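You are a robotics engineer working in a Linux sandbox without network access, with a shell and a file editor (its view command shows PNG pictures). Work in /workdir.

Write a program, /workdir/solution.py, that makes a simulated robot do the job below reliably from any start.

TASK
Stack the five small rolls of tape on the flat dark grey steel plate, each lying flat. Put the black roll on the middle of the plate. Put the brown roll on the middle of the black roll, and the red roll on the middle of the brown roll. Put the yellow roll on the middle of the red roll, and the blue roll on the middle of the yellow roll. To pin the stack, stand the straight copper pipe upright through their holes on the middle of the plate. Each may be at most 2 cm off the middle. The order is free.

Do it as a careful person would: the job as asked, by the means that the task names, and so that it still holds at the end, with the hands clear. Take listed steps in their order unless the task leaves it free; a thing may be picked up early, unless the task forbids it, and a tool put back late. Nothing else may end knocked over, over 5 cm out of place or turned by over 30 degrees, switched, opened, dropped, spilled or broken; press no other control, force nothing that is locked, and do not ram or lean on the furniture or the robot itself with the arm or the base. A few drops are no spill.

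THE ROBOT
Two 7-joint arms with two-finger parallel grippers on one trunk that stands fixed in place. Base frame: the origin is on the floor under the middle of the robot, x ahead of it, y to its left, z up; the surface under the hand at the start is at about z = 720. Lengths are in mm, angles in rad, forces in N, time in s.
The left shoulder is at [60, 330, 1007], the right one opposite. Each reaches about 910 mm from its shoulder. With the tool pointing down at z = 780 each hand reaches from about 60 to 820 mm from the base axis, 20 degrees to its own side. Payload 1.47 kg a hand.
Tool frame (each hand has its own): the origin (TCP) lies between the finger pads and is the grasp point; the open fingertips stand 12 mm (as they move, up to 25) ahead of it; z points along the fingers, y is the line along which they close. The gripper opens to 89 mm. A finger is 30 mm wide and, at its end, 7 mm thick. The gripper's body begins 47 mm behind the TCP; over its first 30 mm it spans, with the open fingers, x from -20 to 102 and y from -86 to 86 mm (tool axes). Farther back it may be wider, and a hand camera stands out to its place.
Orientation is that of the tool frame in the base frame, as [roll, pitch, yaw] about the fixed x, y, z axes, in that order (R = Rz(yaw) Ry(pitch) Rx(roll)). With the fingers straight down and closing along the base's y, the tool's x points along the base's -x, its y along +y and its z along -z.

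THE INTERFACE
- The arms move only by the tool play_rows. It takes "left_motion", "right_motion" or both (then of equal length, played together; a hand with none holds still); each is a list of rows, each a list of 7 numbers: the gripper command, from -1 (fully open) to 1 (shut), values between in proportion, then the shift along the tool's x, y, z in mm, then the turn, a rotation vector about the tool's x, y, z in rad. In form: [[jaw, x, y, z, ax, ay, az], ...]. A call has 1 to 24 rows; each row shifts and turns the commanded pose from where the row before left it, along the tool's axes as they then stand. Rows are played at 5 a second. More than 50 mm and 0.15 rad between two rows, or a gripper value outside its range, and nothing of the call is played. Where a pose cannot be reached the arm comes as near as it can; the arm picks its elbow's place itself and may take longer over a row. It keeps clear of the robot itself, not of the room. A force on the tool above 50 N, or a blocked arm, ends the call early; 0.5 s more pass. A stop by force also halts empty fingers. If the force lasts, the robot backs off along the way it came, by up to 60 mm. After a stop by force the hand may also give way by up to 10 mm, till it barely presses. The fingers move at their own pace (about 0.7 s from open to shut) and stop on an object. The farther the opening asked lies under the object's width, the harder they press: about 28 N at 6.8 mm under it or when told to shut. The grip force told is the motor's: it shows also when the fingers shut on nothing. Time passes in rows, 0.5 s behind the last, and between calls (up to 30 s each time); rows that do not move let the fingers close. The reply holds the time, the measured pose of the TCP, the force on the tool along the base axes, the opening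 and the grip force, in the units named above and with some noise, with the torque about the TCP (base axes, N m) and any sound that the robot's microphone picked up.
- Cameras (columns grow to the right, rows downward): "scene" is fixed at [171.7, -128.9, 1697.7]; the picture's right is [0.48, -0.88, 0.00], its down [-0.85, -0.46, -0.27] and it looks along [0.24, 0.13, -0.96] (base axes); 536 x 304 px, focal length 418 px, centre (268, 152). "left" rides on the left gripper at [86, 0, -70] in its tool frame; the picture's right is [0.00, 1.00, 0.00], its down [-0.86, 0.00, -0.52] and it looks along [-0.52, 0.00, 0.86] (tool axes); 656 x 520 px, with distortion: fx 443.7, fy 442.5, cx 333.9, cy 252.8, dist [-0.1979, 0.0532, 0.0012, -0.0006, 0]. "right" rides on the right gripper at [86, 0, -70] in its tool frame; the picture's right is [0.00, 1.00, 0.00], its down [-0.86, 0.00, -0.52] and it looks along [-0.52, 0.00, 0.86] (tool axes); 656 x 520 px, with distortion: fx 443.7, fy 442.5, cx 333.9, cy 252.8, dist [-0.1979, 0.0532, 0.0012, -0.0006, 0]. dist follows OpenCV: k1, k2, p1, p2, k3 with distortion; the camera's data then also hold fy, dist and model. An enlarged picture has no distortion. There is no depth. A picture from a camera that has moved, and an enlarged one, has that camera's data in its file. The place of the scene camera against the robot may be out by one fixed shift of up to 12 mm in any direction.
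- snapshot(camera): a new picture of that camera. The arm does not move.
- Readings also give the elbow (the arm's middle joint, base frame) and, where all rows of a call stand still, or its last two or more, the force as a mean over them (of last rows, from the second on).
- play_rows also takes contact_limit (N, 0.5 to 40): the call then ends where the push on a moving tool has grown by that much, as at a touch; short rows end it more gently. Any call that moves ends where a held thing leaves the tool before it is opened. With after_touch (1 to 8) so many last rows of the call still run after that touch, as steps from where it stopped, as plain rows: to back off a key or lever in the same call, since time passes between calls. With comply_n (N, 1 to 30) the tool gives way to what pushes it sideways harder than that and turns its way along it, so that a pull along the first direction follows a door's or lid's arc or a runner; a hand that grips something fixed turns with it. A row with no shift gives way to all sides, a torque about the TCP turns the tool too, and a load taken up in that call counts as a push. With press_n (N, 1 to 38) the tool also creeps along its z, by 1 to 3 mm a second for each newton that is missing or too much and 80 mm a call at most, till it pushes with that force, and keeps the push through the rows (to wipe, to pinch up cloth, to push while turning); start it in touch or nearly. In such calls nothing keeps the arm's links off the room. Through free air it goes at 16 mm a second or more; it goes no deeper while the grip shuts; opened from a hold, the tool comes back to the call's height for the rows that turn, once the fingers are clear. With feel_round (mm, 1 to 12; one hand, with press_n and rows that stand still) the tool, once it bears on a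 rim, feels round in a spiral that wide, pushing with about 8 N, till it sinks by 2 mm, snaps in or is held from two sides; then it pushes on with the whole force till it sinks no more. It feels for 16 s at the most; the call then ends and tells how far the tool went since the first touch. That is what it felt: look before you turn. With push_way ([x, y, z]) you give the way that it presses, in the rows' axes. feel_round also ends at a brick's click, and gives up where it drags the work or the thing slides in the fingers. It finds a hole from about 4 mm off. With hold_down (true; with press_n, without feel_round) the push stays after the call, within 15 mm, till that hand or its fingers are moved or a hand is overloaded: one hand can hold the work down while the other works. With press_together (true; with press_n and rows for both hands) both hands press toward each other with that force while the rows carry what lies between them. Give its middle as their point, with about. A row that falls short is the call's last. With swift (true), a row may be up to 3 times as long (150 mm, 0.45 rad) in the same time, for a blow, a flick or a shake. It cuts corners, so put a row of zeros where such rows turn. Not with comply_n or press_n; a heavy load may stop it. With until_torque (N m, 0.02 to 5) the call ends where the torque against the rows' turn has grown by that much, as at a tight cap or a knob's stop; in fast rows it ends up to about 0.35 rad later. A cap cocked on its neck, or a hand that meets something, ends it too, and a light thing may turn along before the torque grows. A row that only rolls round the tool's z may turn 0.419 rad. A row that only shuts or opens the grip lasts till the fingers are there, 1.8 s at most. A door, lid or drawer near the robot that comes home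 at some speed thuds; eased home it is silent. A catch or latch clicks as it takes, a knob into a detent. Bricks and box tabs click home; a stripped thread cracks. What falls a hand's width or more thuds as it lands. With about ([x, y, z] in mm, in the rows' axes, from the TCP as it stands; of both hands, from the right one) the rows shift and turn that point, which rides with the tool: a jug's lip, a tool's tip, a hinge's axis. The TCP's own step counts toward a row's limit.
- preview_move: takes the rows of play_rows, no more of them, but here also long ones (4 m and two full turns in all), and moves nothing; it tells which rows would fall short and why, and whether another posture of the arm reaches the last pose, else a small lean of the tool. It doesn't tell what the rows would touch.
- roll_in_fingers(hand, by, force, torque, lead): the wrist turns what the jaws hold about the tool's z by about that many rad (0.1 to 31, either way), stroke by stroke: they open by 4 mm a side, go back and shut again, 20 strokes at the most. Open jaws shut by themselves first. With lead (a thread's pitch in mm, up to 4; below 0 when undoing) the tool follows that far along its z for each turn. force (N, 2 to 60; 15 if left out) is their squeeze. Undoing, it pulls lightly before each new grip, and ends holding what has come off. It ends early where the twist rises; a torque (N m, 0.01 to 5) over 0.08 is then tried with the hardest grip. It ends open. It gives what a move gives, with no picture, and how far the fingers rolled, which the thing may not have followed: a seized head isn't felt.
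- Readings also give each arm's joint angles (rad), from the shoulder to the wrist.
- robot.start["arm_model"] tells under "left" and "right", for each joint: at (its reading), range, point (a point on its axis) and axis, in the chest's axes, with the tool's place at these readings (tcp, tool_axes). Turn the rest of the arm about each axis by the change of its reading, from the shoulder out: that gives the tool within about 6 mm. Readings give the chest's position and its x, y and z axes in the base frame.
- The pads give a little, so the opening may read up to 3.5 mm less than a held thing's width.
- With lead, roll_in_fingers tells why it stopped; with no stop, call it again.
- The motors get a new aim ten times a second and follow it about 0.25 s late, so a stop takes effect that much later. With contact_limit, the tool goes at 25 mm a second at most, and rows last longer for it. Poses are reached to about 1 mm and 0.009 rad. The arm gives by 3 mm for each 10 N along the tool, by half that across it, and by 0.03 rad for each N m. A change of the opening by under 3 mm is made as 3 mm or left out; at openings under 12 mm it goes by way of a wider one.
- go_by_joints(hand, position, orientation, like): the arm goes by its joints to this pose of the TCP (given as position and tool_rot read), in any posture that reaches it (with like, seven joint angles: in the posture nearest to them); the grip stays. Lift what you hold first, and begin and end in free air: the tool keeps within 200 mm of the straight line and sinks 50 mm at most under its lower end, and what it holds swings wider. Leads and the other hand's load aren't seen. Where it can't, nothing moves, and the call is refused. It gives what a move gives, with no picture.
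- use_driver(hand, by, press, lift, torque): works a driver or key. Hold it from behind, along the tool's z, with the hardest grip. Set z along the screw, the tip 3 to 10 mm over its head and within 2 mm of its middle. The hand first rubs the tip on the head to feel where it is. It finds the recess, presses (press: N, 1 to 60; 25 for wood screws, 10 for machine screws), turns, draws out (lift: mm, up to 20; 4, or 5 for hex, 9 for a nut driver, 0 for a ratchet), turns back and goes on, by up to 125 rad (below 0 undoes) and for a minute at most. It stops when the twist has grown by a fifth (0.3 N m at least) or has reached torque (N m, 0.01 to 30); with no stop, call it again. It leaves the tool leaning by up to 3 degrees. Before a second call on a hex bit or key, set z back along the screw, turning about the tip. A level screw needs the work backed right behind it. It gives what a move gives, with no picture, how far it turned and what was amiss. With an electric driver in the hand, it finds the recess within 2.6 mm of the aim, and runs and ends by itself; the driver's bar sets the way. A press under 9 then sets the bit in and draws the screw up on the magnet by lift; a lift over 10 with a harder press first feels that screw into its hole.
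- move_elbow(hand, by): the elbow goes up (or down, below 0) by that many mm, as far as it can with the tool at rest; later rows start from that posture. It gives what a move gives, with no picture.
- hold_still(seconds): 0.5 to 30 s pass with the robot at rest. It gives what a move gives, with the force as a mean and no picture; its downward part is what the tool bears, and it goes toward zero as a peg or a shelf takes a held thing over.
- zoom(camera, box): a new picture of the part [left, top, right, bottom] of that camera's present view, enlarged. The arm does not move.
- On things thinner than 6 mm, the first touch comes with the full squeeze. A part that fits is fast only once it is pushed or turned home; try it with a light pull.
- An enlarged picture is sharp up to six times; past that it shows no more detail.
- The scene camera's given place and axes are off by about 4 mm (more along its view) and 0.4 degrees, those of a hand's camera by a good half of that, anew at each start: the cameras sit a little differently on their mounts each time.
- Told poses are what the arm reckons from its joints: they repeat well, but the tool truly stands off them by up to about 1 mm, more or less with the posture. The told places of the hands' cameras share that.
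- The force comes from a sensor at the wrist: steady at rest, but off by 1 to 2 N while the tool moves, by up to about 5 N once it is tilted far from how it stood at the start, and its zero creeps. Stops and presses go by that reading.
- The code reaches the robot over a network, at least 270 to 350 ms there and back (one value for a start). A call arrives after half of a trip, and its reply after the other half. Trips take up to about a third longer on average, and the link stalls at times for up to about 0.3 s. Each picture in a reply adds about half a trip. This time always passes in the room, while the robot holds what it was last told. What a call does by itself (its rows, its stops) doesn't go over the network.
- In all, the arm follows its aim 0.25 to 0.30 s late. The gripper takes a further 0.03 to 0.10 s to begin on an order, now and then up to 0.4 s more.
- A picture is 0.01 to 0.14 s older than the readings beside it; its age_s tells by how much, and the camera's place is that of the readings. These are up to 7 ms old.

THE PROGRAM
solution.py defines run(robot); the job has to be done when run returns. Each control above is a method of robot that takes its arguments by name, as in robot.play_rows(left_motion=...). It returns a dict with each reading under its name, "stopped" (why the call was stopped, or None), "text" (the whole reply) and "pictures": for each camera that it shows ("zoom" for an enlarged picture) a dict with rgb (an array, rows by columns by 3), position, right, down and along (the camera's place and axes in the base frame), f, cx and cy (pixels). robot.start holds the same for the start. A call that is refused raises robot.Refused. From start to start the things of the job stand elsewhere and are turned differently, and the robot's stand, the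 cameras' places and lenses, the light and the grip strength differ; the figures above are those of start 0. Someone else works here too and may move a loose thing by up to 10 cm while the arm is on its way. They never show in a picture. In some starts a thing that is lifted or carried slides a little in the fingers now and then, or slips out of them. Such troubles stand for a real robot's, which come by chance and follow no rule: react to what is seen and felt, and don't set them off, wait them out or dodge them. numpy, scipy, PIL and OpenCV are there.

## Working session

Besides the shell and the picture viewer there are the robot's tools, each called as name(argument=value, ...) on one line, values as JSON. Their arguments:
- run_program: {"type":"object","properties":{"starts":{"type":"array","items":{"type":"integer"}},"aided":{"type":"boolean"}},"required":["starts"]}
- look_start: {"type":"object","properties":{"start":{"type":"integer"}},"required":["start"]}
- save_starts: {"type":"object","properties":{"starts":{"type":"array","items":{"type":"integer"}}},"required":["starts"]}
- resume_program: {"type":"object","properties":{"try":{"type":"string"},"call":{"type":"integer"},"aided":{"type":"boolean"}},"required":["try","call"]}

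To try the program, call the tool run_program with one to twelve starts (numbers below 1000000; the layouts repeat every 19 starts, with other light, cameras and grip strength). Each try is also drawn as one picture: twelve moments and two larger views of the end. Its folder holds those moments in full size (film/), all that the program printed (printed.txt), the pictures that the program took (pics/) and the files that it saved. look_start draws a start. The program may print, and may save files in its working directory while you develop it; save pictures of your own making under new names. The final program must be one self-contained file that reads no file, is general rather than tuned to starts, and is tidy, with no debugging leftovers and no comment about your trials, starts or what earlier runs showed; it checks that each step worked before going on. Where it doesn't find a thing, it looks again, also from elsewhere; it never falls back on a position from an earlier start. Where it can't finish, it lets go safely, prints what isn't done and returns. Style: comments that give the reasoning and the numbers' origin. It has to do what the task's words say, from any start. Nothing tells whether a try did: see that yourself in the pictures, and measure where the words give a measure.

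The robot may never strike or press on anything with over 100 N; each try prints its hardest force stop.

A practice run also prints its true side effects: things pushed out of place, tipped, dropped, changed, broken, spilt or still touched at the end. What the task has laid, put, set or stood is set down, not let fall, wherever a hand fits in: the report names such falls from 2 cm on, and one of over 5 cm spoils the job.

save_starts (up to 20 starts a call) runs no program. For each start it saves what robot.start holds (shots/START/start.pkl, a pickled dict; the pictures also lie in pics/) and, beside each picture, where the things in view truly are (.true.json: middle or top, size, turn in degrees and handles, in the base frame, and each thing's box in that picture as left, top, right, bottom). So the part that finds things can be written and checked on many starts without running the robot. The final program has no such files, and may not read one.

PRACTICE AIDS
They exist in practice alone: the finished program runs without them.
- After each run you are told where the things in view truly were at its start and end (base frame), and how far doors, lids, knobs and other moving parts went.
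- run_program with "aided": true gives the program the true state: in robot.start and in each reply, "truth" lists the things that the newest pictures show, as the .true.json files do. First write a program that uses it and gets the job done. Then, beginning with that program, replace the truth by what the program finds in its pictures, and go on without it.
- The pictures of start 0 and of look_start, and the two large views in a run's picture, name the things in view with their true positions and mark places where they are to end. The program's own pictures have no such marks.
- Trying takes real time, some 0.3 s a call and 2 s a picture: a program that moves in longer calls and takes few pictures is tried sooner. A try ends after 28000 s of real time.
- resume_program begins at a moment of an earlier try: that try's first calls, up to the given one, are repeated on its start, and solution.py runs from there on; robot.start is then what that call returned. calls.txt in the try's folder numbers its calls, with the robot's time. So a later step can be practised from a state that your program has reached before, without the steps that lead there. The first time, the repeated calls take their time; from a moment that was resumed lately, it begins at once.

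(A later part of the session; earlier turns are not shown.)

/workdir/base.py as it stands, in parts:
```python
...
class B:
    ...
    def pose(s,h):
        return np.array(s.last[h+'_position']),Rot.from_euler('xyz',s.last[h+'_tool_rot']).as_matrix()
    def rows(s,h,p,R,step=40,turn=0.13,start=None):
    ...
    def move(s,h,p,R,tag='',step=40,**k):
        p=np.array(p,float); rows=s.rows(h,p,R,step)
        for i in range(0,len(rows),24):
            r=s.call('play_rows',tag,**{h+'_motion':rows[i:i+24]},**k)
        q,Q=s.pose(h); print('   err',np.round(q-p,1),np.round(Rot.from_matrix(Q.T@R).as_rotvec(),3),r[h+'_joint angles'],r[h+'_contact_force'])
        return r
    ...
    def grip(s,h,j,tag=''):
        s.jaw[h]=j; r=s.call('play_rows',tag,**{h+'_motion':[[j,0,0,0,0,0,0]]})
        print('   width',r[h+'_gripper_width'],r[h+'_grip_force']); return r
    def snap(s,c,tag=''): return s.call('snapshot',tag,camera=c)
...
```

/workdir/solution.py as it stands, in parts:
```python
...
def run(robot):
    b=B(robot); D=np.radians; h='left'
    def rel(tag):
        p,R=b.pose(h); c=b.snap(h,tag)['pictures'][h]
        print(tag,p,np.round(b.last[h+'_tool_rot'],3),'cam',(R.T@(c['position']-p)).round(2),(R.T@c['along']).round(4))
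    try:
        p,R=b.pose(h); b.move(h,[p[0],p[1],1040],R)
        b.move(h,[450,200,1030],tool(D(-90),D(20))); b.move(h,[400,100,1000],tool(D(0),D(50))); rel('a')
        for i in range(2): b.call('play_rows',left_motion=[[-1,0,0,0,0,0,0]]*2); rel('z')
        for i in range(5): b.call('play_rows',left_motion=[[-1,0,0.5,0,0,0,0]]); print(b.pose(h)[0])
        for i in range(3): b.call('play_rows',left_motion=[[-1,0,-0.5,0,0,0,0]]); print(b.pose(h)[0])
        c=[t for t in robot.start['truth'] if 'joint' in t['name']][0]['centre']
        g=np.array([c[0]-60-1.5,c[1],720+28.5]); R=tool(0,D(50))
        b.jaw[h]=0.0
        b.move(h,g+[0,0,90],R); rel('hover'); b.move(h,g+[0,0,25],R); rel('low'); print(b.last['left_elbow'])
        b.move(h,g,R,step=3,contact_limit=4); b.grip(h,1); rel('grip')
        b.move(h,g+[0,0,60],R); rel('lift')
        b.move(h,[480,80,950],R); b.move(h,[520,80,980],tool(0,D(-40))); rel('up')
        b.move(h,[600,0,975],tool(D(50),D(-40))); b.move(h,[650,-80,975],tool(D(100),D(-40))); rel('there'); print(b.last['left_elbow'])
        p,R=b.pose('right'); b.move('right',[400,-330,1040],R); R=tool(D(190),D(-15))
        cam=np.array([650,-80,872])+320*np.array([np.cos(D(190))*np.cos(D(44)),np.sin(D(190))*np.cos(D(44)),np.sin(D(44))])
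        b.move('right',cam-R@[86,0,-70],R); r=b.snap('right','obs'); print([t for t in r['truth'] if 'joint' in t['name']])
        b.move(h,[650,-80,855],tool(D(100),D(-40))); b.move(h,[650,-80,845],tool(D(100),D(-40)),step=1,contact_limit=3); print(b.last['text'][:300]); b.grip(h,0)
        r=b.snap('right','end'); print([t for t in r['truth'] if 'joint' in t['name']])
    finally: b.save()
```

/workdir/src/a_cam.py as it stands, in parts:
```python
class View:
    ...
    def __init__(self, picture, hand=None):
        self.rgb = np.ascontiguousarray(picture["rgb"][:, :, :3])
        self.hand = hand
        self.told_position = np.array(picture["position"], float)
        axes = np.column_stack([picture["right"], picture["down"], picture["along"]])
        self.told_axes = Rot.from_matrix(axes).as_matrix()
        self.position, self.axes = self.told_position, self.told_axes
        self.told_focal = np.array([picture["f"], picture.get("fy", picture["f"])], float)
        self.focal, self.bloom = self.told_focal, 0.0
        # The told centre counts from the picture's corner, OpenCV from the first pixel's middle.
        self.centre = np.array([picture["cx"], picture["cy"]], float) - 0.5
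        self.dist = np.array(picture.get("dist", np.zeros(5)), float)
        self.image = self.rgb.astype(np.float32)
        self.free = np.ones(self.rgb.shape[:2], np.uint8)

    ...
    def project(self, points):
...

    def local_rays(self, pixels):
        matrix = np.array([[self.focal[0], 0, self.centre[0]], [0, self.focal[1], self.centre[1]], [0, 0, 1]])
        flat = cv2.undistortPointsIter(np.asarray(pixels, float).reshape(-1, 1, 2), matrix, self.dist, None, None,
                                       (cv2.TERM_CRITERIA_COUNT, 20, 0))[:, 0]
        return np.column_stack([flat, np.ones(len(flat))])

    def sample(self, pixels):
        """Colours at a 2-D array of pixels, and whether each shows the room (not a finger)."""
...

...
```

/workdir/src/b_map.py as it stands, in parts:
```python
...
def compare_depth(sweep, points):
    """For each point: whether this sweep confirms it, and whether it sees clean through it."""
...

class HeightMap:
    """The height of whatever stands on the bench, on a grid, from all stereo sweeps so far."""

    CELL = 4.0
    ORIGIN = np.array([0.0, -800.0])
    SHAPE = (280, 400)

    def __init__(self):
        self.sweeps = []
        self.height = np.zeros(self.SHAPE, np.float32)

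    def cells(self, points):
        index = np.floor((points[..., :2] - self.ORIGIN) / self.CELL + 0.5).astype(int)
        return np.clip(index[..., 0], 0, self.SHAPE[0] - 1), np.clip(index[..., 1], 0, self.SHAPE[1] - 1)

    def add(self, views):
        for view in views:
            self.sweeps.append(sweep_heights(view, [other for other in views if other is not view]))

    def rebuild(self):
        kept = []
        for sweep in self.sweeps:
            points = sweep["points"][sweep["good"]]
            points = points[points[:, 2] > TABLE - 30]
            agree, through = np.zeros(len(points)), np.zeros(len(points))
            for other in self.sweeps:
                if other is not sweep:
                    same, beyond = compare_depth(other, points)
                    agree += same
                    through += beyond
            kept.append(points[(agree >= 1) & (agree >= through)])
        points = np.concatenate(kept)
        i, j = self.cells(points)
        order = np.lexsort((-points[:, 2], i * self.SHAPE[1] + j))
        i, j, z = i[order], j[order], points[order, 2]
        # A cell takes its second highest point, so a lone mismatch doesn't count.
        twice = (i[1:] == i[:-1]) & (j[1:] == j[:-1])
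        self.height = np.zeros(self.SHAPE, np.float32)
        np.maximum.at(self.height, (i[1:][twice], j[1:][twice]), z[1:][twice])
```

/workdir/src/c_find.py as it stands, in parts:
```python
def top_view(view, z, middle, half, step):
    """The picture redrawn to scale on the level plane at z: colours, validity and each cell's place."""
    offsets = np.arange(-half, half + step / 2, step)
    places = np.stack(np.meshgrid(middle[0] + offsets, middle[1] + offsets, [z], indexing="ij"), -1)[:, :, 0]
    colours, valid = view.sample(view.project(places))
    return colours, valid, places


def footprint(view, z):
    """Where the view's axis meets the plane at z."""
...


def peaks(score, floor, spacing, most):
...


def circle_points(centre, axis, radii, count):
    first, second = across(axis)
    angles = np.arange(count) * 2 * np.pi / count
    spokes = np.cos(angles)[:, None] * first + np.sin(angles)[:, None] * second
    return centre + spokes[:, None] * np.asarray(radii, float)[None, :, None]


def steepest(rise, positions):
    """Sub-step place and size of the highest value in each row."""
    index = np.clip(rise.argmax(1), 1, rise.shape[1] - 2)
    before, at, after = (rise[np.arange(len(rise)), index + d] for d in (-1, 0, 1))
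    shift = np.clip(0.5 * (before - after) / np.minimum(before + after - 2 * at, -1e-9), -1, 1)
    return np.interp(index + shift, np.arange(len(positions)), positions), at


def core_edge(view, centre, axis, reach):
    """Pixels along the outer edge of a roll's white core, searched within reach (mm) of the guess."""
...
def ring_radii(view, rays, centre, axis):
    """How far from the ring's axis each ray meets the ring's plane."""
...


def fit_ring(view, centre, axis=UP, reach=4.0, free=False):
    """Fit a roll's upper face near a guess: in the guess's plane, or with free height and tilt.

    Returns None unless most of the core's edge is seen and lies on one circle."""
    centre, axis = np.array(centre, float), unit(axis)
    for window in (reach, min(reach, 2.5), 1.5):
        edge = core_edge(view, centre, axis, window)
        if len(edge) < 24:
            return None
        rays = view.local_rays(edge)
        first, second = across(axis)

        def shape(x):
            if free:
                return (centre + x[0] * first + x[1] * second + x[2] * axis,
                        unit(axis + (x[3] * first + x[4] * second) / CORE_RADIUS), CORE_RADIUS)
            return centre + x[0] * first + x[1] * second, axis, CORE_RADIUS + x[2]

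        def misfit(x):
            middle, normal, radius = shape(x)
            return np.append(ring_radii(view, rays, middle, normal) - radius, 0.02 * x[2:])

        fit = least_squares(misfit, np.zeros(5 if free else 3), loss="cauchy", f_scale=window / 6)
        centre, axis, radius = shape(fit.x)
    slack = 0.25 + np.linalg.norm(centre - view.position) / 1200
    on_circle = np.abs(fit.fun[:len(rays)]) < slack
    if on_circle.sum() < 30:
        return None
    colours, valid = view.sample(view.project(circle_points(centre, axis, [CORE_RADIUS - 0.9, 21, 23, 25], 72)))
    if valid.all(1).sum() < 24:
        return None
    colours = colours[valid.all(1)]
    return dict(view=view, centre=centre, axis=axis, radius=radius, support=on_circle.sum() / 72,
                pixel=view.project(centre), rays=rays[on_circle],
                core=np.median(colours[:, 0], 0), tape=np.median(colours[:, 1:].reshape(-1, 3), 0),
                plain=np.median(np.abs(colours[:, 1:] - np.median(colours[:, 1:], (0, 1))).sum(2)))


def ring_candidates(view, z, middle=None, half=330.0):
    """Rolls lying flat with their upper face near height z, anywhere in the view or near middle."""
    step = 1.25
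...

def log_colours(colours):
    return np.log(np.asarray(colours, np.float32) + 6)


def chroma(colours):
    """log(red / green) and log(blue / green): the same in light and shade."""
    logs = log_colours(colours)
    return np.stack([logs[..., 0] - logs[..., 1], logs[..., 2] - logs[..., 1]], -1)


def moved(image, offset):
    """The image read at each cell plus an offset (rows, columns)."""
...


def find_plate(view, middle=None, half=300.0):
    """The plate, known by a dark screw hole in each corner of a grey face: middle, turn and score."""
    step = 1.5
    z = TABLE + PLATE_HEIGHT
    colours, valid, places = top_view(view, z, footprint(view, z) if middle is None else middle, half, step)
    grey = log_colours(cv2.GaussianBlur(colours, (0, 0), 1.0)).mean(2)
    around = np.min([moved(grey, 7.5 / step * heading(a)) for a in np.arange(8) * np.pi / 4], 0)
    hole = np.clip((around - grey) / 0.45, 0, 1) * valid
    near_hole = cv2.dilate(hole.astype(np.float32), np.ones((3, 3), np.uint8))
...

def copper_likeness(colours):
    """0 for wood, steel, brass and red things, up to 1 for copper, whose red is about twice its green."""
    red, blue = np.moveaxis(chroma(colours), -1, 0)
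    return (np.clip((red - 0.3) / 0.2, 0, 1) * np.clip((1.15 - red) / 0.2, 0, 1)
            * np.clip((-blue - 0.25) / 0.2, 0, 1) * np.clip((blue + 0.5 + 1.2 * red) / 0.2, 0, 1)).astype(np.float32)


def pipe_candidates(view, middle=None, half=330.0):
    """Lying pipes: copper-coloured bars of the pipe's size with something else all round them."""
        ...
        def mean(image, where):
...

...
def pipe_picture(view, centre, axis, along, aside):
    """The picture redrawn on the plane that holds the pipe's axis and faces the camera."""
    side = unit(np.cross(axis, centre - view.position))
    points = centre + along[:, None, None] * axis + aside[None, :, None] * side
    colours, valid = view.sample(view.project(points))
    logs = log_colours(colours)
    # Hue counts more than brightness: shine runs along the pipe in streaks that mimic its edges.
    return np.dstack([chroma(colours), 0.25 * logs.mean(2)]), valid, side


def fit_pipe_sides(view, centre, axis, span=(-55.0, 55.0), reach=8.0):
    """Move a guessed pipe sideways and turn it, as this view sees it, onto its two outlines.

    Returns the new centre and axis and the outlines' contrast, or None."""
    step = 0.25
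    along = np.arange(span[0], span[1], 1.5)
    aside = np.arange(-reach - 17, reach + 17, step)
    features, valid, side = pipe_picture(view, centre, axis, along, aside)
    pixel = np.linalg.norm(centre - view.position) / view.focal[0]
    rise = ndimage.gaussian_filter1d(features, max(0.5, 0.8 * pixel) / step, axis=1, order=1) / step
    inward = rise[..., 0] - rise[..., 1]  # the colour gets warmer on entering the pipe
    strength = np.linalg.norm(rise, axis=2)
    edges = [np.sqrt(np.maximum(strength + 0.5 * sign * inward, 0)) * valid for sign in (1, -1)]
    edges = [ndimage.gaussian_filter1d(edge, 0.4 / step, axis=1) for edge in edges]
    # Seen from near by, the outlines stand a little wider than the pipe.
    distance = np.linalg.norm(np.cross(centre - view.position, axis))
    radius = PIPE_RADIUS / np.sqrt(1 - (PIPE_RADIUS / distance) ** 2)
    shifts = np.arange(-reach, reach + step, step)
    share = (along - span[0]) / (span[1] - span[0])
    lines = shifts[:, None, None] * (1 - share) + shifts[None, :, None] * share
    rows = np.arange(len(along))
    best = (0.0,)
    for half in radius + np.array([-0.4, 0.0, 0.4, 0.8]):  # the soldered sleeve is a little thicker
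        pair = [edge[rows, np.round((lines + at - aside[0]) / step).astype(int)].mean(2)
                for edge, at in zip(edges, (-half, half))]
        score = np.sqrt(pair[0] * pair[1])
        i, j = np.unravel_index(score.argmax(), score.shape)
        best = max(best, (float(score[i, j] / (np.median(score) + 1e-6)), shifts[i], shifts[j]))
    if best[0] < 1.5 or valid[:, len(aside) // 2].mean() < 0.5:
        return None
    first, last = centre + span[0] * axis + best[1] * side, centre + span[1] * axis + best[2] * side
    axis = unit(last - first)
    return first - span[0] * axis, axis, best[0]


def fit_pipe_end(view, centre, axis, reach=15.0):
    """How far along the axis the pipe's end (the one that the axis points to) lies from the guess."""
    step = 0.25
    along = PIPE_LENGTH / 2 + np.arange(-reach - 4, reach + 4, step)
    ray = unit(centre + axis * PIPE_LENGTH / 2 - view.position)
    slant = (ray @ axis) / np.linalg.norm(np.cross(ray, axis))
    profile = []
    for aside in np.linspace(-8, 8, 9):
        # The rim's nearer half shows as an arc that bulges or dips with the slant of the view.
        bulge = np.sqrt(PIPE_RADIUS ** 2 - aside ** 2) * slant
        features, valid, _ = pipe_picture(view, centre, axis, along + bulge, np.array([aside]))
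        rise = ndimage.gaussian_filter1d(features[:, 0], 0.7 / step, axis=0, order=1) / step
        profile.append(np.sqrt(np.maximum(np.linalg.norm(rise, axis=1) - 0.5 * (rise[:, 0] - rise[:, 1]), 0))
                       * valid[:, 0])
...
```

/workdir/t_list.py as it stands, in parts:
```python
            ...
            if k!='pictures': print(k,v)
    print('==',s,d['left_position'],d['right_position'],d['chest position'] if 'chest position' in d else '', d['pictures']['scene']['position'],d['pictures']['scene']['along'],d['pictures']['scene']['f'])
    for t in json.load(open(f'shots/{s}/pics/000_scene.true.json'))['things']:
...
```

View /workdir/pics/a.png

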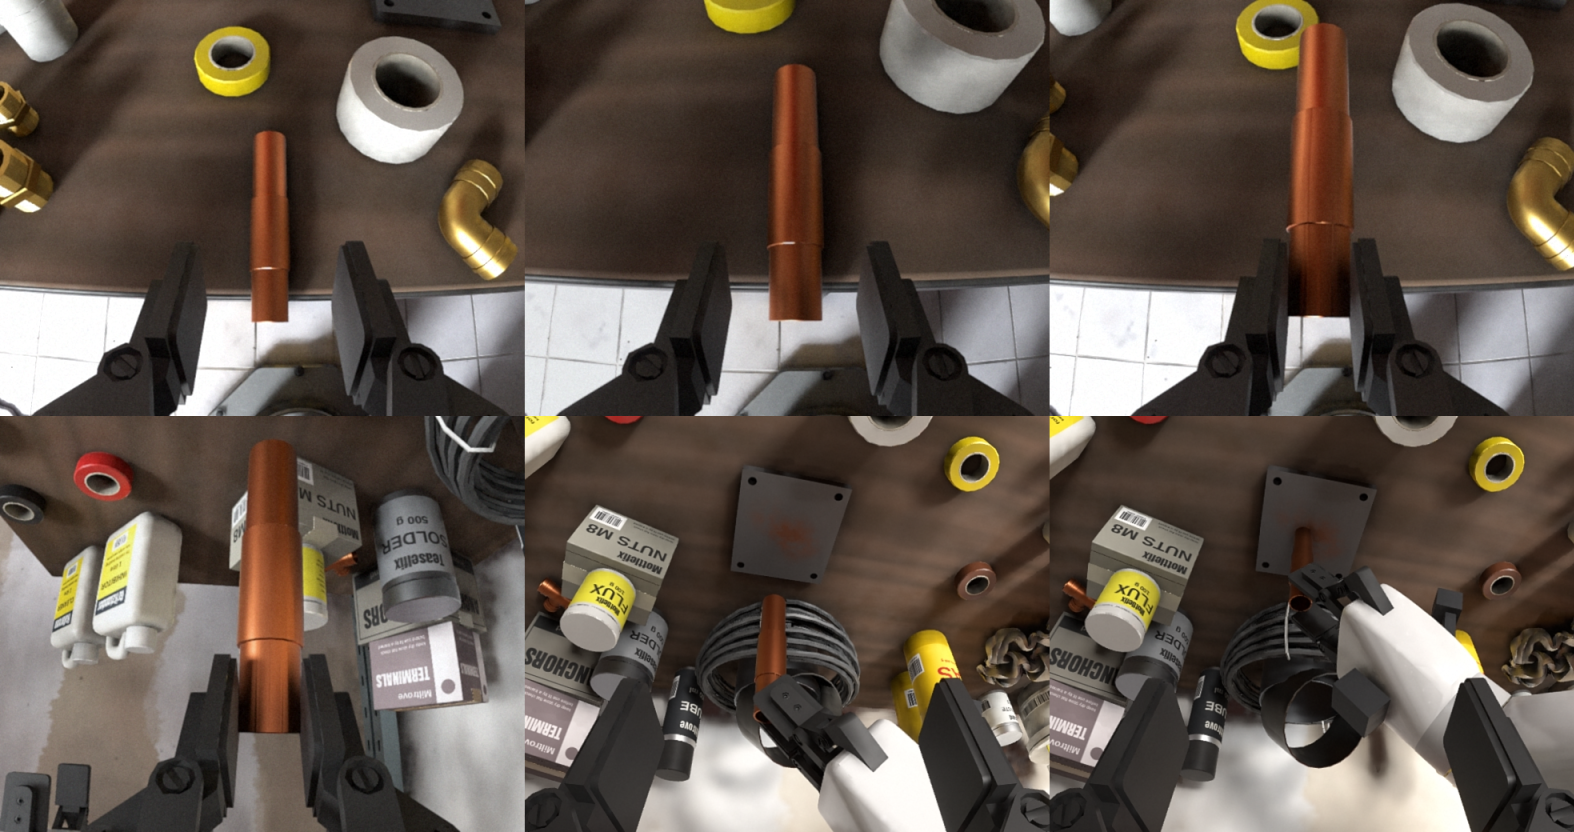

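```bash
cd /workdir; cat > src/0_head.py <<'E'
"""Stack five rolls of tape on the steel plate and pin them with the copper pipe.

Both hand cameras first survey the bench from above. Those pictures give the places of the things,
the cameras' own mounting errors and a height map of the clutter, against which every grasp and
every path is checked. Each roll is looked at again just before it is taken, measured in the
fingers, set down by touch and measured once more. The pipe goes in last: one hand takes it by an
end and turns it upright while the other hand's camera lines it up with the hole from the side.
After any setback the program puts down what it holds, surveys again and goes on from what it sees.

Lengths are in mm and angles in rad, in the base frame unless said otherwise.
"""
import itertools

import cv2
import numpy as np
from scipy import ndimage
from scipy.optimize import least_squares
from scipy.spatial.transform import Rotation as Rot

HANDS = ("left", "right")
ORDER = ("black", "brown", "red", "yellow", "blue")
UP = np.array([0.0, 0.0, 1.0])

# The bench top's height, and the sizes of the things of the job.
TABLE = 720.0
ROLL_RADIUS, ROLL_HEIGHT = 29.0, 18.0
CORE_RADIUS = 17.8  # outer edge of a roll's white core, whose wall is 2 mm thick
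PLATE_SIZE, PLATE_HEIGHT = np.array([140.0, 120.0]), 12.0
PLATE_HOLES = np.array([58.0, 48.0])  # screw holes, from the plate's middle
PIPE_RADIUS, PIPE_LENGTH = 11.0, 120.0

# The tapes' hues, as log(red / green) and log(blue / green).
HUES = {"black": (0.05, -0.03), "brown": (0.47, -0.25), "red": (1.1, -0.1),
        "yellow": (0.17, -1.45), "blue": (-0.42, 0.58)}

# The hand camera in tool axes; its columns are the picture's right, its down and its view.
CAMERA_AT = np.array([86.0, 0.0, -70.0])
CAMERA_AXES = np.array([[0.0, -0.8563, -0.5165], [1.0, 0.0, 0.0], [0.0, -0.5165, 0.8563]])
LOOK_DOWN = np.radians(31)  # the tool's lean at which that camera looks straight down
FULL_OPENING = 89.0
ROLL_OPENING, PIPE_OPENING = 75.0, 42.0  # 8 to 10 mm to spare on either side


class Setback(Exception):
    """A step didn't work, or the bench isn't as it was believed to be."""


# ---------------------------------------------------------------------------------------- geometry

def unit(vector):
    return np.asarray(vector, float) / np.linalg.norm(vector)


def heading(angle):
    return np.array([np.cos(angle), np.sin(angle), 0.0])


def bearing(vector):
    return float(np.arctan2(vector[1], vector[0]))


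def wrap(angle):
    return (angle + np.pi) % (2 * np.pi) - np.pi


def level(vector):
    return np.array([vector[0], vector[1], 0.0])


def apart(one, other):
    """Distance as seen from above."""
    return float(np.hypot(one[0] - other[0], one[1] - other[1]))


def angle_between(one, other):
    return float(np.arctan2(np.linalg.norm(np.cross(one, other)), one @ other))


def turn_onto(vector, goal):
    """The smallest rotation that brings one unit vector onto another."""
    return Rot.align_vectors([goal], [vector])[0].as_matrix()


def across(axis):
    """Two unit vectors square to an axis and to each other."""
    first = unit(np.cross([0.0, 1.0, 0.0] if abs(axis[1]) < 0.9 else [1.0, 0.0, 0.0], axis))
    return first, np.cross(axis, first)


def circle_points(centre, axis, radii, count):
    """Points on circles round an axis, indexed by angle and by radius."""
    first, second = across(axis)
    angles = np.arange(count) * 2 * np.pi / count
    spokes = np.cos(angles)[:, None] * first + np.sin(angles)[:, None] * second
    return centre + spokes[:, None] * np.asarray(radii, float)[None, :, None]


def rod_points(start, end, radius, step=8.0):
    """Points on the skin of a cylinder."""
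    ring = circle_points(np.zeros(3), unit(end - start), [radius], int(2 * np.pi * radius / step) + 4)[:, 0]
    return (np.linspace(start, end, int(np.linalg.norm(end - start) / step) + 2)[:, None] + ring).reshape(-1, 3)


def box_points(low, high, step=7.0):
    """Points on the skin of a box."""
    grid = np.stack(np.meshgrid(*[np.linspace(a, b, int((b - a) / step) + 2) for a, b in zip(low, high)]), -1)
    grid = grid.reshape(-1, 3)
    return grid[(np.isclose(grid, low) | np.isclose(grid, high)).any(1)]


def tool_axes(azimuth, lean):
    """Fingers down with the camera's side toward azimuth, then tipped by lean toward that side.

    The fingers close along a level line at any lean, so leaning gains reach without tilting
    what they take."""
    z = heading(azimuth) * np.sin(lean) - UP * np.cos(lean)
    x = heading(azimuth) * np.cos(lean) + UP * np.sin(lean)
    return np.column_stack([x, np.cross(z, x), z])


def azimuth_of(axes):
    return bearing(np.cross(UP, axes[:, 1]))


def tip_reach(width):
    """How far the fingertips stand ahead of the TCP; the linkage carries them forward as it shuts."""
    return float(np.interp(width, [0, 22, 40, 58, 71, 80, 89], [24.5, 25, 24, 21.3, 18.3, 15.5, 12]))


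def pad_drop(width, lean):
    """How far the lowest corner of the 30 mm wide pads hangs under the TCP."""
    return tip_reach(width) * np.cos(lean) + 15 * abs(np.sin(lean))


def finger_boxes(width):
    """Boxes (low corner, high corner) in tool axes round the pads, the fingers and their links."""
    tip, half = tip_reach(width), width / 2
    parts = [((-15, half, tip - 40), (15, half + 8, tip)),
             ((-8, half, tip - 40), (8, half + 14, tip - 9)),
             ((-14, half - 1, tip - 52), (14, half + 17, tip - 38)),
             ((-14, min(half, 12 + half / 2), -48), (14, half + 15, tip - 45)),
             ((-8, half + 8, tip - 85), (8, half / 1.2 + 50, tip - 52))]
    boxes = []
    for low, high in parts:
        boxes.append((np.array(low, float), np.array(high, float)))
        boxes.append((np.array([low[0], -high[1], low[2]], float), np.array([high[0], -low[1], high[2]], float)))
    return boxes


def hand_points(width):
    """The hand's skin in tool axes, as measured in pictures that one hand took of the other."""
    boxes = finger_boxes(width) + [((-24, -52, -80), (34, 52, -47)), ((-38, -52, -150), (38, 52, -80)),
                                   ((-57, -35, -118), (-30, 35, -78))]
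    camera = box_points((-15, -14, -27), (15, 14, 0)) @ CAMERA_AXES.T + CAMERA_AT
    stalk = rod_points(np.array([38.0, 0, -118]), np.array([86.0, 0, -88]), 7)
    wrist = rod_points(np.array([0.0, 0, -150]), np.array([0.0, 0, -280]), 48, 14)
    return np.concatenate([box_points(low, high) for low, high in boxes] + [camera, stalk, wrist])
E
python3 - <<'E'
s=open('/workdir/src/a_cam.py').read()
s='# ---------------------------------------------------------------------------------------- pictures\n\n'+s
s=s.replace('''    def local_rays(self, pixels):
''','''    def local_rays(self, pixels):
        """Rays through these pixels, in the camera's axes."""
''')
s+='''

class Calibration:
    """Each hand camera's errors, from rolls that were seen from several sides and distances."""

    # What is to be expected of the errors: shift, turn, focal length and bloom.
    SPREAD = np.array([2.5, 2.5, 2.5, 0.005, 0.005, 0.005, 0.01, 0.5])

    def __init__(self):
        self.error = {hand: np.zeros(8) for hand in HANDS}
        self.sightings = []

    def add(self, ring, mark, z):
        """Note a sight of a ring at height z. Sights with the same mark are of the same, unmoved roll."""
        view = ring["view"]
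        rim = view.project(circle_points(ring["centre"], ring["axis"], [ring["radius"]], 4)[:, 0])
        rays = view.local_rays(rim)
        rays[:, :2] *= view.focal / view.told_focal
        self.sightings.append((HANDS.index(view.hand), mark, z, view.told_position, view.told_axes, rays,
                               view.told_focal[0]))

    def solve(self):
        if not self.sightings:
            return
        side, marks, z, position, axes, rays, focal = (np.array(column) for column in zip(*self.sightings))
        marks = np.unique(marks, return_inverse=True)[1]

        def misfit(scaled):
            error = (scaled.reshape(2, 8) * self.SPREAD)[side]
            eye = position + np.einsum("nij,nj->ni", axes, error[:, :3])
            local = rays.copy()
            local[..., :2] /= 1 + error[:, 6, None, None]
            way = np.einsum("nij,nkj->nki", axes @ Rot.from_rotvec(error[:, 3:6]).as_matrix(), local)
            rim = eye[:, None] + way * ((z - eye[:, 2])[:, None] / way[..., 2])[..., None]
            centre = rim.mean(1)
            pixel = np.linalg.norm(centre - eye, axis=1) / focal
            size = np.linalg.norm(rim - centre[:, None], axis=2).mean(1) - CORE_RADIUS - error[:, 7] * pixel
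            off = [(c - (np.bincount(marks, c) / np.bincount(marks))[marks]) for c in centre[:, :2].T]
            # The told poses scatter by about 0.4 mm, an edge's place by a fifth of a pixel.
            return np.concatenate([off[0] / 0.4, off[1] / 0.4, size / (0.05 + 0.2 * pixel), scaled])

        start = np.concatenate([self.error[hand] / self.SPREAD for hand in HANDS])
        fit = least_squares(misfit, start, loss="soft_l1", f_scale=2.0)
        self.error = dict(zip(HANDS, fit.x.reshape(2, 8) * self.SPREAD))
'''
open('/workdir/src/a_cam.py','w').write(s)

s=open('/workdir/src/b_map.py').read()
s='# ------------------------------------------------------------------------------- what is in the way\n\n'+s[:s.index('class HeightMap')]
s+='''CELL = 4.0
GRID = np.stack(np.meshgrid(np.arange(0, 1120, CELL), np.arange(-800, 800, CELL), indexing="ij"), -1)
LOW = TABLE + 22  # the stereo can't tell anything lower than this from the bench top


def cells(points):
    index = np.floor((points[..., :2] - GRID[0, 0]) / CELL + 0.5).astype(int)
    return np.clip(index[..., 0], 0, GRID.shape[0] - 1), np.clip(index[..., 1], 0, GRID.shape[1] - 1)


def height_map(sweeps):
    """The height of every grid cell that the sweeps agree on; 0 beside the bench or where unseen."""
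    kept = []
    for sweep in sweeps:
        points = sweep["points"][sweep["good"]]
        points = points[points[:, 2] > TABLE - 30]
        verdicts = [compare_depth(other, points) for other in sweeps if other is not sweep]
        agree, through = np.sum(verdicts, 0)
        kept.append(points[(agree >= 1) & (agree >= through)])
    points = np.concatenate(kept)
    i, j = cells(points)
    order = np.lexsort((-points[:, 2], i * GRID.shape[1] + j))
    i, j, z = i[order], j[order], points[order, 2]
    # A cell takes its second highest point, and no more than five cells near it reach,
    # so that lone mismatches don't count.
    twice = (i[1:] == i[:-1]) & (j[1:] == j[:-1])
    height = np.zeros(GRID.shape[:2])
    np.maximum.at(height, (i[1:][twice], j[1:][twice]), z[1:][twice])
    height = np.minimum(height, ndimage.rank_filter(height, -5, size=5))

    # A tall thing may go on behind itself or out of the pictures. There, everything counts as
    # filled up to the lowest height that some sweep saw clean through.
    tall = height > TABLE + 60
    doubtful = tall | ((height == 0) & (ndimage.distance_transform_edt(~tall) * CELL < 50))
    places = GRID[doubtful]
    ceiling = np.full(len(places), TABLE + 270)
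    for z in np.arange(TABLE + 255, TABLE, -15):
        column = np.column_stack([places, np.full(len(places), z)])
        ceiling[np.any([compare_depth(sweep, column)[1] for sweep in sweeps], 0)] = z
    height[doubtful] = np.maximum(height[doubtful], ceiling - 35)  # less the slack of seeing through
    return height


class Obstacles:
    """A height map grown by several margins, to tell how near a set of points comes to anything."""

    MARGINS = (0, 3, 6, 10, 15, 22)

    def __init__(self, height):
        self.grown = []
        for margin in self.MARGINS:
            span = int(np.ceil(margin / CELL))
            out = np.hypot(*np.mgrid[-span:span + 1, -span:span + 1]) * CELL
            ball = np.sqrt(np.maximum(margin ** 2 - out ** 2, 0))
            self.grown.append(ndimage.grey_dilation(height, footprint=out <= margin + 1, structure=ball))

    def clearance(self, points):
        """The widest margin that the points keep; below 0, how deep they reach into something."""
        where = cells(points)
        for margin, grown in zip(self.MARGINS[::-1], self.grown[::-1]):
            depth = (grown[where] - points[:, 2]).max()
            if depth <= 0:
                return margin
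        return -depth

    def lift_needed(self, points):
        """By how much the points must rise (or may sink) to pass over everything with the widest margin."""
        return float((np.maximum(self.grown[-1][cells(points)], LOW) - points[:, 2]).max())
'''
open('/workdir/src/b_map.py','w').write(s)

s=open('/workdir/src/c_find.py').read()
s='# -------------------------------------------------------------------------------- finding the things\n\n'+s
a=s.index('def circle_points'); b=s.index('def steepest'); s=s[:a]+s[b:]
a=s.index('def log_colours'); b=s.index('def find_plate'); helpers=s[a:b]; s=s[:a]+s[b:]
s=s.replace('def top_view',helpers+'def top_view',1)
a=s.index('def fit_ring'); b=s.index('def find_plate')
s=s[:a]+'''def fit_ring(view, centre, axis=UP, reach=4.0, free=False):
    """Fit a roll's upper face near a guess: in the guess's plane, or with free height and tilt.

    Returns None unless much of the core's edge is seen on one circle, with plain tape round it."""
    centre, axis = np.array(centre, float), unit(axis)
    pixel = np.linalg.norm(centre - view.position) / view.focal[0]
    true_radius = CORE_RADIUS + view.bloom * pixel
    for window in (reach, min(reach, 2.5), 1.5):
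        edge = core_edge(view, centre, axis, window)
        if len(edge) < 24:
            return None
        rays = view.local_rays(edge)
        first, second = across(axis)

        def shape(x):
            middle = centre + x[0] * first + x[1] * second
            if free:
                return middle + x[2] * axis, unit(axis + (x[3] * first + x[4] * second) / CORE_RADIUS), true_radius
            return middle, axis, true_radius + x[2]

        def misfit(x):
            middle, normal, radius = shape(x)
            return np.append(ring_radii(view, rays, middle, normal) - radius, 0.02 * x[2:])

        fit = least_squares(misfit, np.zeros(5 if free else 3), loss="cauchy", f_scale=window / 6)
        centre, axis, radius = shape(fit.x)
    support = np.sum(np.abs(fit.fun[:len(rays)]) < 0.25 + 0.4 * pixel) / 72
    radii = np.array([CORE_RADIUS - 0.9, 21, 23, 25]) * radius / true_radius
    colours, valid = view.sample(view.project(circle_points(centre, axis, radii, 72)))
    colours = colours[valid.all(1)]
    if support < 0.4 or len(colours) < 24:
        return None
    core, tape = np.median(colours[:, 0], 0), np.median(colours[:, 1:], (0, 1))
    mottle = np.median(np.abs(log_colours(colours[:, 1:]) - log_colours(tape)).mean(2))
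    colour = min(HUES, key=lambda name: np.linalg.norm(chroma(tape) - HUES[name]))
    # Brass fittings show a bright rim too, but a yellow one; white things have no darker tape round it.
    white_core = chroma(core)[1] > (-0.6 if colour == "yellow" else -0.4)
    darker = (log_colours(core) - log_colours(tape)).max() > (0.65 if colour == "black" else 0.4)
    if mottle > 0.2 or not white_core or not darker or np.linalg.norm(chroma(tape) - HUES[colour]) > 0.7:
        return None
    return dict(view=view, centre=centre, axis=axis, radius=radius, excess=radius - true_radius,
                support=support, colour=colour)


def find_rings(view, z, middle=None, half=330.0):
    """Rolls lying flat with their upper face near height z, anywhere in the view or near middle."""
    step = 1.25
    colours, valid, places = top_view(view, z, footprint(view, z) if middle is None else middle, half, step)
    white = np.log(cv2.GaussianBlur(colours, (0, 0), 0.7).min(2) + 10)
    bright = cv2.dilate(white, np.ones((3, 3), np.uint8))
    # Count the directions in which a white core lies just inside darker tape.
    votes = np.zeros(white.shape, np.float32)
    for angle in np.arange(24) * np.pi / 12:
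        way = heading(angle) / step
        tape = np.maximum(moved(white, 21.5 * way), moved(white, 25 * way))
        contrast = np.clip((moved(bright, (CORE_RADIUS - 1) * way) - tape) / 0.4, -0.5, 1)
        votes += contrast * moved(valid.astype(np.float32), 25 * way) / 24
    rings = [fit_ring(view, places[peak]) for peak in peaks(cv2.GaussianBlur(votes, (0, 0), 1), 0.42, 21, 14)]
    return [ring for ring in rings if ring and abs(ring["excess"]) < 1.8]


def triangulate(rings):
    """The point where the lines of sight to these rings come nearest to each other."""
    eyes = np.array([ring["view"].position for ring in rings])
    ways = np.array([unit(ring["centre"] - ring["view"].position) for ring in rings])
    square = np.eye(3) - ways[:, :, None] * ways[:, None, :]
    return np.linalg.solve(square.sum(0), np.einsum("nij,nj->i", square, eyes))


def rings_in_stereo(views, heights):
    """Rolls that at least two views of one station agree on in place, colour and size."""
    found = []
    for z in heights:
        rings = [ring for view in views for ring in find_rings(view, z)]
        while rings:
            first = rings[0]
            same = [ring["colour"] == first["colour"] and apart(ring["centre"], first["centre"]) < 12 for ring in rings]
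            group = list({id(ring["view"]): ring for ring in itertools.compress(rings, same)}.values())
            rings = [ring for ring, taken in zip(rings, same) if not taken]
            if len(group) < 2:
                continue
            centre = triangulate(group)
            eye = group[0]["view"].position[2]
            radius = np.mean([ring["radius"] for ring in group]) * (eye - centre[2]) / (eye - z)
            if (abs(centre[2] - z) < 35 and abs(radius - CORE_RADIUS - 0.3) < 0.9
                    and all(apart(centre, other["centre"]) > 12 for other in found)):
                found.append(dict(centre=centre, colour=first["colour"], rings=group))
    return found


def strongest_cluster(finds, radius, weight):
    """The finds that lie together where they weigh most."""
    groups = [[other for other in finds if apart(other["centre"], find["centre"]) < radius] for find in finds]
    return max(groups, key=lambda group: sum(map(weight, group)), default=[])


'''+s[b:]
a=s.index('def find_plate'); b=s.index('def copper_likeness')
s=s[:a]+'''def plate_holes(turn):
    axes = np.array([heading(turn), heading(turn + np.pi / 2)])
    return (np.array([(1, 1), (1, -1), (-1, -1), (-1, 1)]) * PLATE_HOLES) @ axes


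def dark_dots(colours, valid, step):
    """0 to 1: how much darker each cell is than everything just outside a screw hole's size."""
    grey = log_colours(cv2.GaussianBlur(colours, (0, 0), 1.5 / step)).mean(2)
    around = np.min([moved(grey, 7.5 / step * heading(angle)) for angle in np.arange(8) * np.pi / 4], 0)
    return (np.clip((around - grey) / 0.45, 0, 1) * valid).astype(np.float32), grey


def find_plate(view, middle=None, half=300.0):
    """The plate, known by a dark screw hole in each corner of a grey face: middle, turn and score."""
    step = 1.5
    z = TABLE + PLATE_HEIGHT
    colours, valid, places = top_view(view, z, footprint(view, z) if middle is None else middle, half, step)
    dots, grey = dark_dots(colours, valid, step)
    # The widened dots forgive the steps in the turn; the sharp ones still mark the best place.
    dots = 0.75 * cv2.dilate(dots, np.ones((3, 3), np.uint8)) + 0.25 * cv2.GaussianBlur(dots, (0, 0), 1)
    tint = chroma(cv2.GaussianBlur(colours, (0, 0), 2.0))
    steel = np.clip((0.5 - np.abs(tint[..., 0] - tint[..., 1])) / 0.2, 0, 1) * valid
    best = None
    for turn in np.radians(np.arange(0, 180, 2.0)):
        holes = plate_holes(turn)
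        score = sum(moved(dots, hole / step) for hole in holes)
        peak = np.unravel_index(score.argmax(), score.shape)
        if score[peak] <= (best["score"] if best else 2.3):
            continue
        # Print and the gaps in a coil of cable make dark dots too, but not on one even, grey face.
        border = np.linspace(holes, np.roll(holes, 1, 0), 7)[1:-1].reshape(-1, 3)
        i, j = np.clip(np.round(peak + border[:, :2] / step).astype(int), 0, len(grey) - 1).T
        if steel[i, j].mean() > 0.5 and np.median(np.abs(grey[i, j] - np.median(grey[i, j]))) < 0.2:
            best = dict(centre=places[peak], turn=turn, score=float(score[peak]))
    return best


def plate_in_place(view, plate):
    """Whether two or more of the plate's holes show where they were; a near view can't hold all four."""
    colours, valid, places = top_view(view, plate["centre"][2], plate["centre"], 100, 1.5)
    dots = dark_dots(colours, valid, 1.5)[0]
    return sum(dots[np.linalg.norm(places - plate["centre"] - hole, axis=2) < 5].max() > 0.6
               for hole in plate_holes(plate["turn"])) >= 2


'''+s[b:]
a=s.index('def fit_pipe_sides'); b=s.index('def fit_pipe_end')
s=s[:a]+'''def fit_pipe_sides(view, centre, axis, span=(-55.0, 55.0), reach=8.0):
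    """Shift and turn a guessed pipe, across this view, onto its two outlines: centre and axis, or None.

    Only the part of the pipe within span (mm from its middle) is looked at."""
    step = 0.25
    along = np.arange(span[0], span[1], 1.5)
    aside = np.arange(-reach - 17, reach + 17, step)
    features, copper, valid, side = pipe_picture(view, centre, axis, along, aside)
    pixel = np.linalg.norm(centre - view.position) / view.focal[0]
    rise = ndimage.gaussian_filter1d(features, max(0.5, 0.8 * pixel) / step, axis=1, order=1) / step
    warmer = rise[..., 0] - rise[..., 1]  # the hue gets warmer on entering the pipe
    # The square root lets a long faint outline outweigh a short strong edge behind the pipe.
    edges = [np.sqrt(np.maximum(np.linalg.norm(rise, axis=2) + 0.5 * sign * warmer, 0)) * valid for sign in (1, -1)]
    edges = [ndimage.gaussian_filter1d(edge, 0.4 / step, axis=1) for edge in edges]
    filled = ndimage.uniform_filter1d(copper, int(18 / step), axis=1)
    shifts = np.arange(-reach, reach + step, max(step, reach / 32))
    share = (along - span[0]) / (span[1] - span[0])
    lines = shifts[:, None, None] * (1 - share) + shifts[None, :, None] * share

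    def on_lines(image, offset):
        return image[np.arange(len(along)), np.round((lines + offset - aside[0]) / step).astype(int)].mean(2)

    inside = on_lines(filled, 0)
    # The soldered sleeve round the pipe's middle is about 1 mm thicker all round.
    outline = np.max([np.sqrt(on_lines(edges[0], -half) * on_lines(edges[1], half))
                      for half in PIPE_RADIUS + np.array([-0.3, 0.1, 0.5, 0.9])], 0)
    i, j = np.unravel_index((outline * (0.5 + inside)).argmax(), inside.shape)
    if inside[i, j] < 0.3 or outline[i, j] < 1.25 * np.median(edges[0][valid]):
        return None
    first, last = centre + span[0] * axis + shifts[i] * side, centre + span[1] * axis + shifts[j] * side
    axis = unit(last - first)
    return first - span[0] * axis, axis


'''+s[b:]
s=s.replace('''    logs = log_colours(colours)
    # Hue counts more than brightness: shine runs along the pipe in streaks that mimic its edges.
    return np.dstack([chroma(colours), 0.25 * logs.mean(2)]), valid, side''','''    # Hue counts more than brightness: shine runs along the pipe in streaks that mimic its edges.
    features = np.dstack([chroma(colours), 0.25 * log_colours(colours).mean(2)])
    return features, copper_likeness(colours) * valid, valid, side''')
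s=s.replace("features, valid, _ = pipe_picture","features, _, valid, _ = pipe_picture")
s+='''

def meet_plane(view, centre, axis, point, normal):
    """Slide a fitted pipe along the lines of sight onto a plane that it is known to lie in."""
    ends = []
    for sign in (-1, 1):
        ray = centre + sign * axis * PIPE_LENGTH / 2 - view.position
        ends.append(view.position + ray * ((point - view.position) @ normal) / (ray @ normal))
    return (ends[0] + ends[1]) / 2, unit(ends[1] - ends[0])


def fit_lying_pipe(view, centre, axis):
    """Refine a pipe on the bench; it counts only with both outlines and two ends a pipe's length apart."""
    for reach in (10.0, 3.0):
        sides = fit_pipe_sides(view, centre, axis, reach=reach)
        if sides is None:
            return None
        centre, axis = meet_plane(view, *sides, centre, UP)
        ahead, behind = (fit_pipe_end(view, centre, sign * axis, reach=reach * 1.5 + 3) for sign in (1, -1))
        if ahead is None or behind is None or abs(ahead + behind) > 7:
            return None
        centre = centre + axis * (ahead - behind) / 2
    return dict(centre=centre, axis=axis)


def find_pipes(view, middle=None, half=330.0):
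    fits = [fit_lying_pipe(view, found["centre"], found["axis"]) for found in pipe_candidates(view, middle, half)]
    return [fit for fit in fits if fit]
'''
open('/workdir/src/c_find.py','w').write(s)
E
cat > src/d_arms.py <<'E'
# ------------------------------------------------------------------------------------ moving the arms

class Arms:
    """The robot's calls in terms of poses (position, tool axes) in the base frame."""

    # From the arm model: the wrist lies 247 mm behind the TCP and 76 mm off the tool's axis,
    # and at most 649 mm from the shoulder. The last 15 mm are left unused.
    FLANGE, WRIST_OFFSET, STRETCH = 247.0, 76.0, 634.0

    def __init__(self, robot):
        self.robot, self.reading = robot, robot.start
        chest, model = np.array(robot.start["chest position"]), robot.start["arm_model"]
        self.shoulder = {hand: chest + model[hand]["point"][0] for hand in HANDS}
        self.aim = {hand: self.pose(hand) for hand in HANDS}
        self.opening = {hand: FULL_OPENING for hand in HANDS}
        # The last joint can't pass the pose in which the camera faces the shoulder, so the
        # azimuth is counted on from outward (0), on the side where that joint stands now.
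        self.azimuth = {}
        for hand in HANDS:
            twist = robot.start[hand + "_joint angles"][6] * np.sign(model[hand]["axis"][6][2])
            guess = self.outward(hand, self.aim[hand][0]) + twist
            self.azimuth[hand] = guess + wrap(azimuth_of(self.aim[hand][1]) - guess)

    def pose(self, hand):
        return (np.array(self.reading[hand + "_position"], float),
                Rot.from_euler("xyz", self.reading[hand + "_tool_rot"]).as_matrix())

    def width(self, hand):
        return self.reading[hand + "_gripper_width"]

    def outward(self, hand, position):
        return bearing(position - self.shoulder[hand])

    def wrist(self, hand, position, axes):
        flange = position - self.FLANGE * axes[:, 2]
        back = self.shoulder[hand] - flange
        return flange + self.WRIST_OFFSET * unit(back - (back @ axes[:, 2]) * axes[:, 2])

    def reaches(self, hand, position, axes):
        # Nearer than 170 mm to the shoulder the arm would fold onto itself.
        return 170 < np.linalg.norm(self.wrist(hand, position, axes) - self.shoulder[hand]) < self.STRETCH

    def skin(self, hand, position, axes, shape):
        """Points on a shape that rides with the tool, and on the forearm; the elbow stands above that line."""
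        wrist = self.wrist(hand, position, axes)
        back = unit(self.shoulder[hand] - wrist)
        return np.concatenate([position + shape @ axes.T, rod_points(wrist - 45 * back, wrist + 250 * back, 52, 20)])

    def bones(self, hand, position, axes):
        """The middle line of the hand and the arm, to keep the two arms apart."""
        flange = position - self.FLANGE * axes[:, 2]
        return np.concatenate([np.linspace(position, flange, 9), [position + axes @ CAMERA_AT],
                               np.linspace(self.wrist(hand, position, axes), self.shoulder[hand], 14)])

    def rows(self, hand, path, step):
        """Rows that lead through a path's poses, at most step mm and 0.13 rad each (the limit is 0.15)."""
        jaw = float(np.clip(1 - 2 * self.opening[hand] / FULL_OPENING, -1, 1))
        rows, (position, axes) = [], self.aim[hand]
        for goal, goal_axes in path:
            turn = Rot.from_matrix(axes.T @ goal_axes).as_rotvec()
            count = int(np.ceil(max(np.linalg.norm(goal - position) / step, np.linalg.norm(turn) / 0.13, 1e-3)))
            for k in range(count):
                now = axes @ Rot.from_rotvec(turn * k / count).as_matrix()
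                rows.append([jaw, *(now.T @ (goal - position) / count).tolist(), *(turn / count).tolist()])
            position, axes = goal, goal_axes
        return rows

    def play(self, paths, step=40.0, touch=None):
        """Move one or both hands along their paths; with touch (N), stop at a push that strong.

        Returns whether all rows were played and the hands arrived."""
        rows = {hand: self.rows(hand, path, step) for hand, path in paths.items()}
        count = max(map(len, rows.values())) + (0 if touch else 1)  # a row at rest lets the arm settle
        for motion in rows.values():
            motion += [[motion[0][0]] + [0.0] * 6] * (count - len(motion))
        options = {"contact_limit": touch} if touch else {}
        for first in range(0, count, 24):
            motions = {hand + "_motion": motion[first:first + 24] for hand, motion in rows.items()}
            self.reading = self.robot.play_rows(**motions, **options)
            if self.reading["stopped"]:
                break
        done = not self.reading["stopped"]
        for hand, path in paths.items():
            (position, axes), (goal, goal_axes) = self.pose(hand), path[-1]
            arrived = np.linalg.norm(position - goal) < 6 and Rot.from_matrix(axes.T @ goal_axes).magnitude() < 0.05
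            done = done and arrived
            # Rows go on from the commanded pose; after a stop that is about where the tool stands.
            self.aim[hand] = (goal, goal_axes) if done else (position, axes)
            self.azimuth[hand] = self.unwound(hand, path, axes)
        return done

    def unwound(self, hand, path, axes):
        """The azimuth of these axes, counted on through the turns of the path that led there."""
        azimuths = np.unwrap([self.azimuth[hand]] + [azimuth_of(along) for _, along in path])
        nearest = azimuths[np.abs(wrap(azimuths - azimuth_of(axes))).argmin()]
        return nearest + wrap(azimuth_of(axes) - nearest)

    def shift(self, hand, by, step=40.0, touch=None):
        position, axes = self.aim[hand]
        return self.play({hand: [(position + by, axes)]}, step, touch)

    def trim(self, hand, position, axes):
        """Go to a pose near by as the readings see it, whatever lies between them and the commanded pose."""
        (aim, aim_axes), (now, now_axes) = self.aim[hand], self.pose(hand)
        return self.play({hand: [(aim + position - now, axes @ now_axes.T @ aim_axes)]}, 20.0)

    def grip(self, hand, opening):
        self.opening[hand] = opening
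        self.reading = self.robot.play_rows(**{hand + "_motion": self.rows(hand, [self.aim[hand]], 1.0)})

    def change_posture(self, hand, position, axes):
        """Go to a pose by the joints, for when rows have run into a joint's limit."""
        try:
            self.reading = self.robot.go_by_joints(hand=hand, position=position.tolist(),
                                                   orientation=Rot.from_matrix(axes).as_euler("xyz").tolist())
        except self.robot.Refused:
            return False
        self.aim[hand] = self.pose(hand)
        outward = self.outward(hand, position)
        self.azimuth[hand] = outward + wrap(azimuth_of(self.aim[hand][1]) - outward)
        return np.linalg.norm(self.aim[hand][0] - position) < 6

    def sweep(self, hand, position, axes):
        """Poses, about a row apart, straight from the commanded pose to this one, turning the open way round."""
        start, start_axes = self.aim[hand]
        outward = self.outward(hand, position)
        begin, end = self.azimuth[hand], outward + wrap(azimuth_of(axes) - outward)
        leans = [Rot.from_rotvec(-angle * UP) * Rot.from_matrix(m) for angle, m in ((begin, start_axes), (end, axes))]
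        tip = (leans[0].inv() * leans[1]).as_rotvec()
        count = int(np.ceil(max(np.linalg.norm(position - start) / 36,
                                np.hypot(end - begin, np.linalg.norm(tip)) / 0.12, 1)))
        return [(start + share * (position - start),
                 (Rot.from_rotvec((begin + share * (end - begin)) * UP) * leans[0] * Rot.from_rotvec(share * tip))
                 .as_matrix()) for share in np.linspace(0, 1, count + 1)]
E
```

```text
(no output)
```

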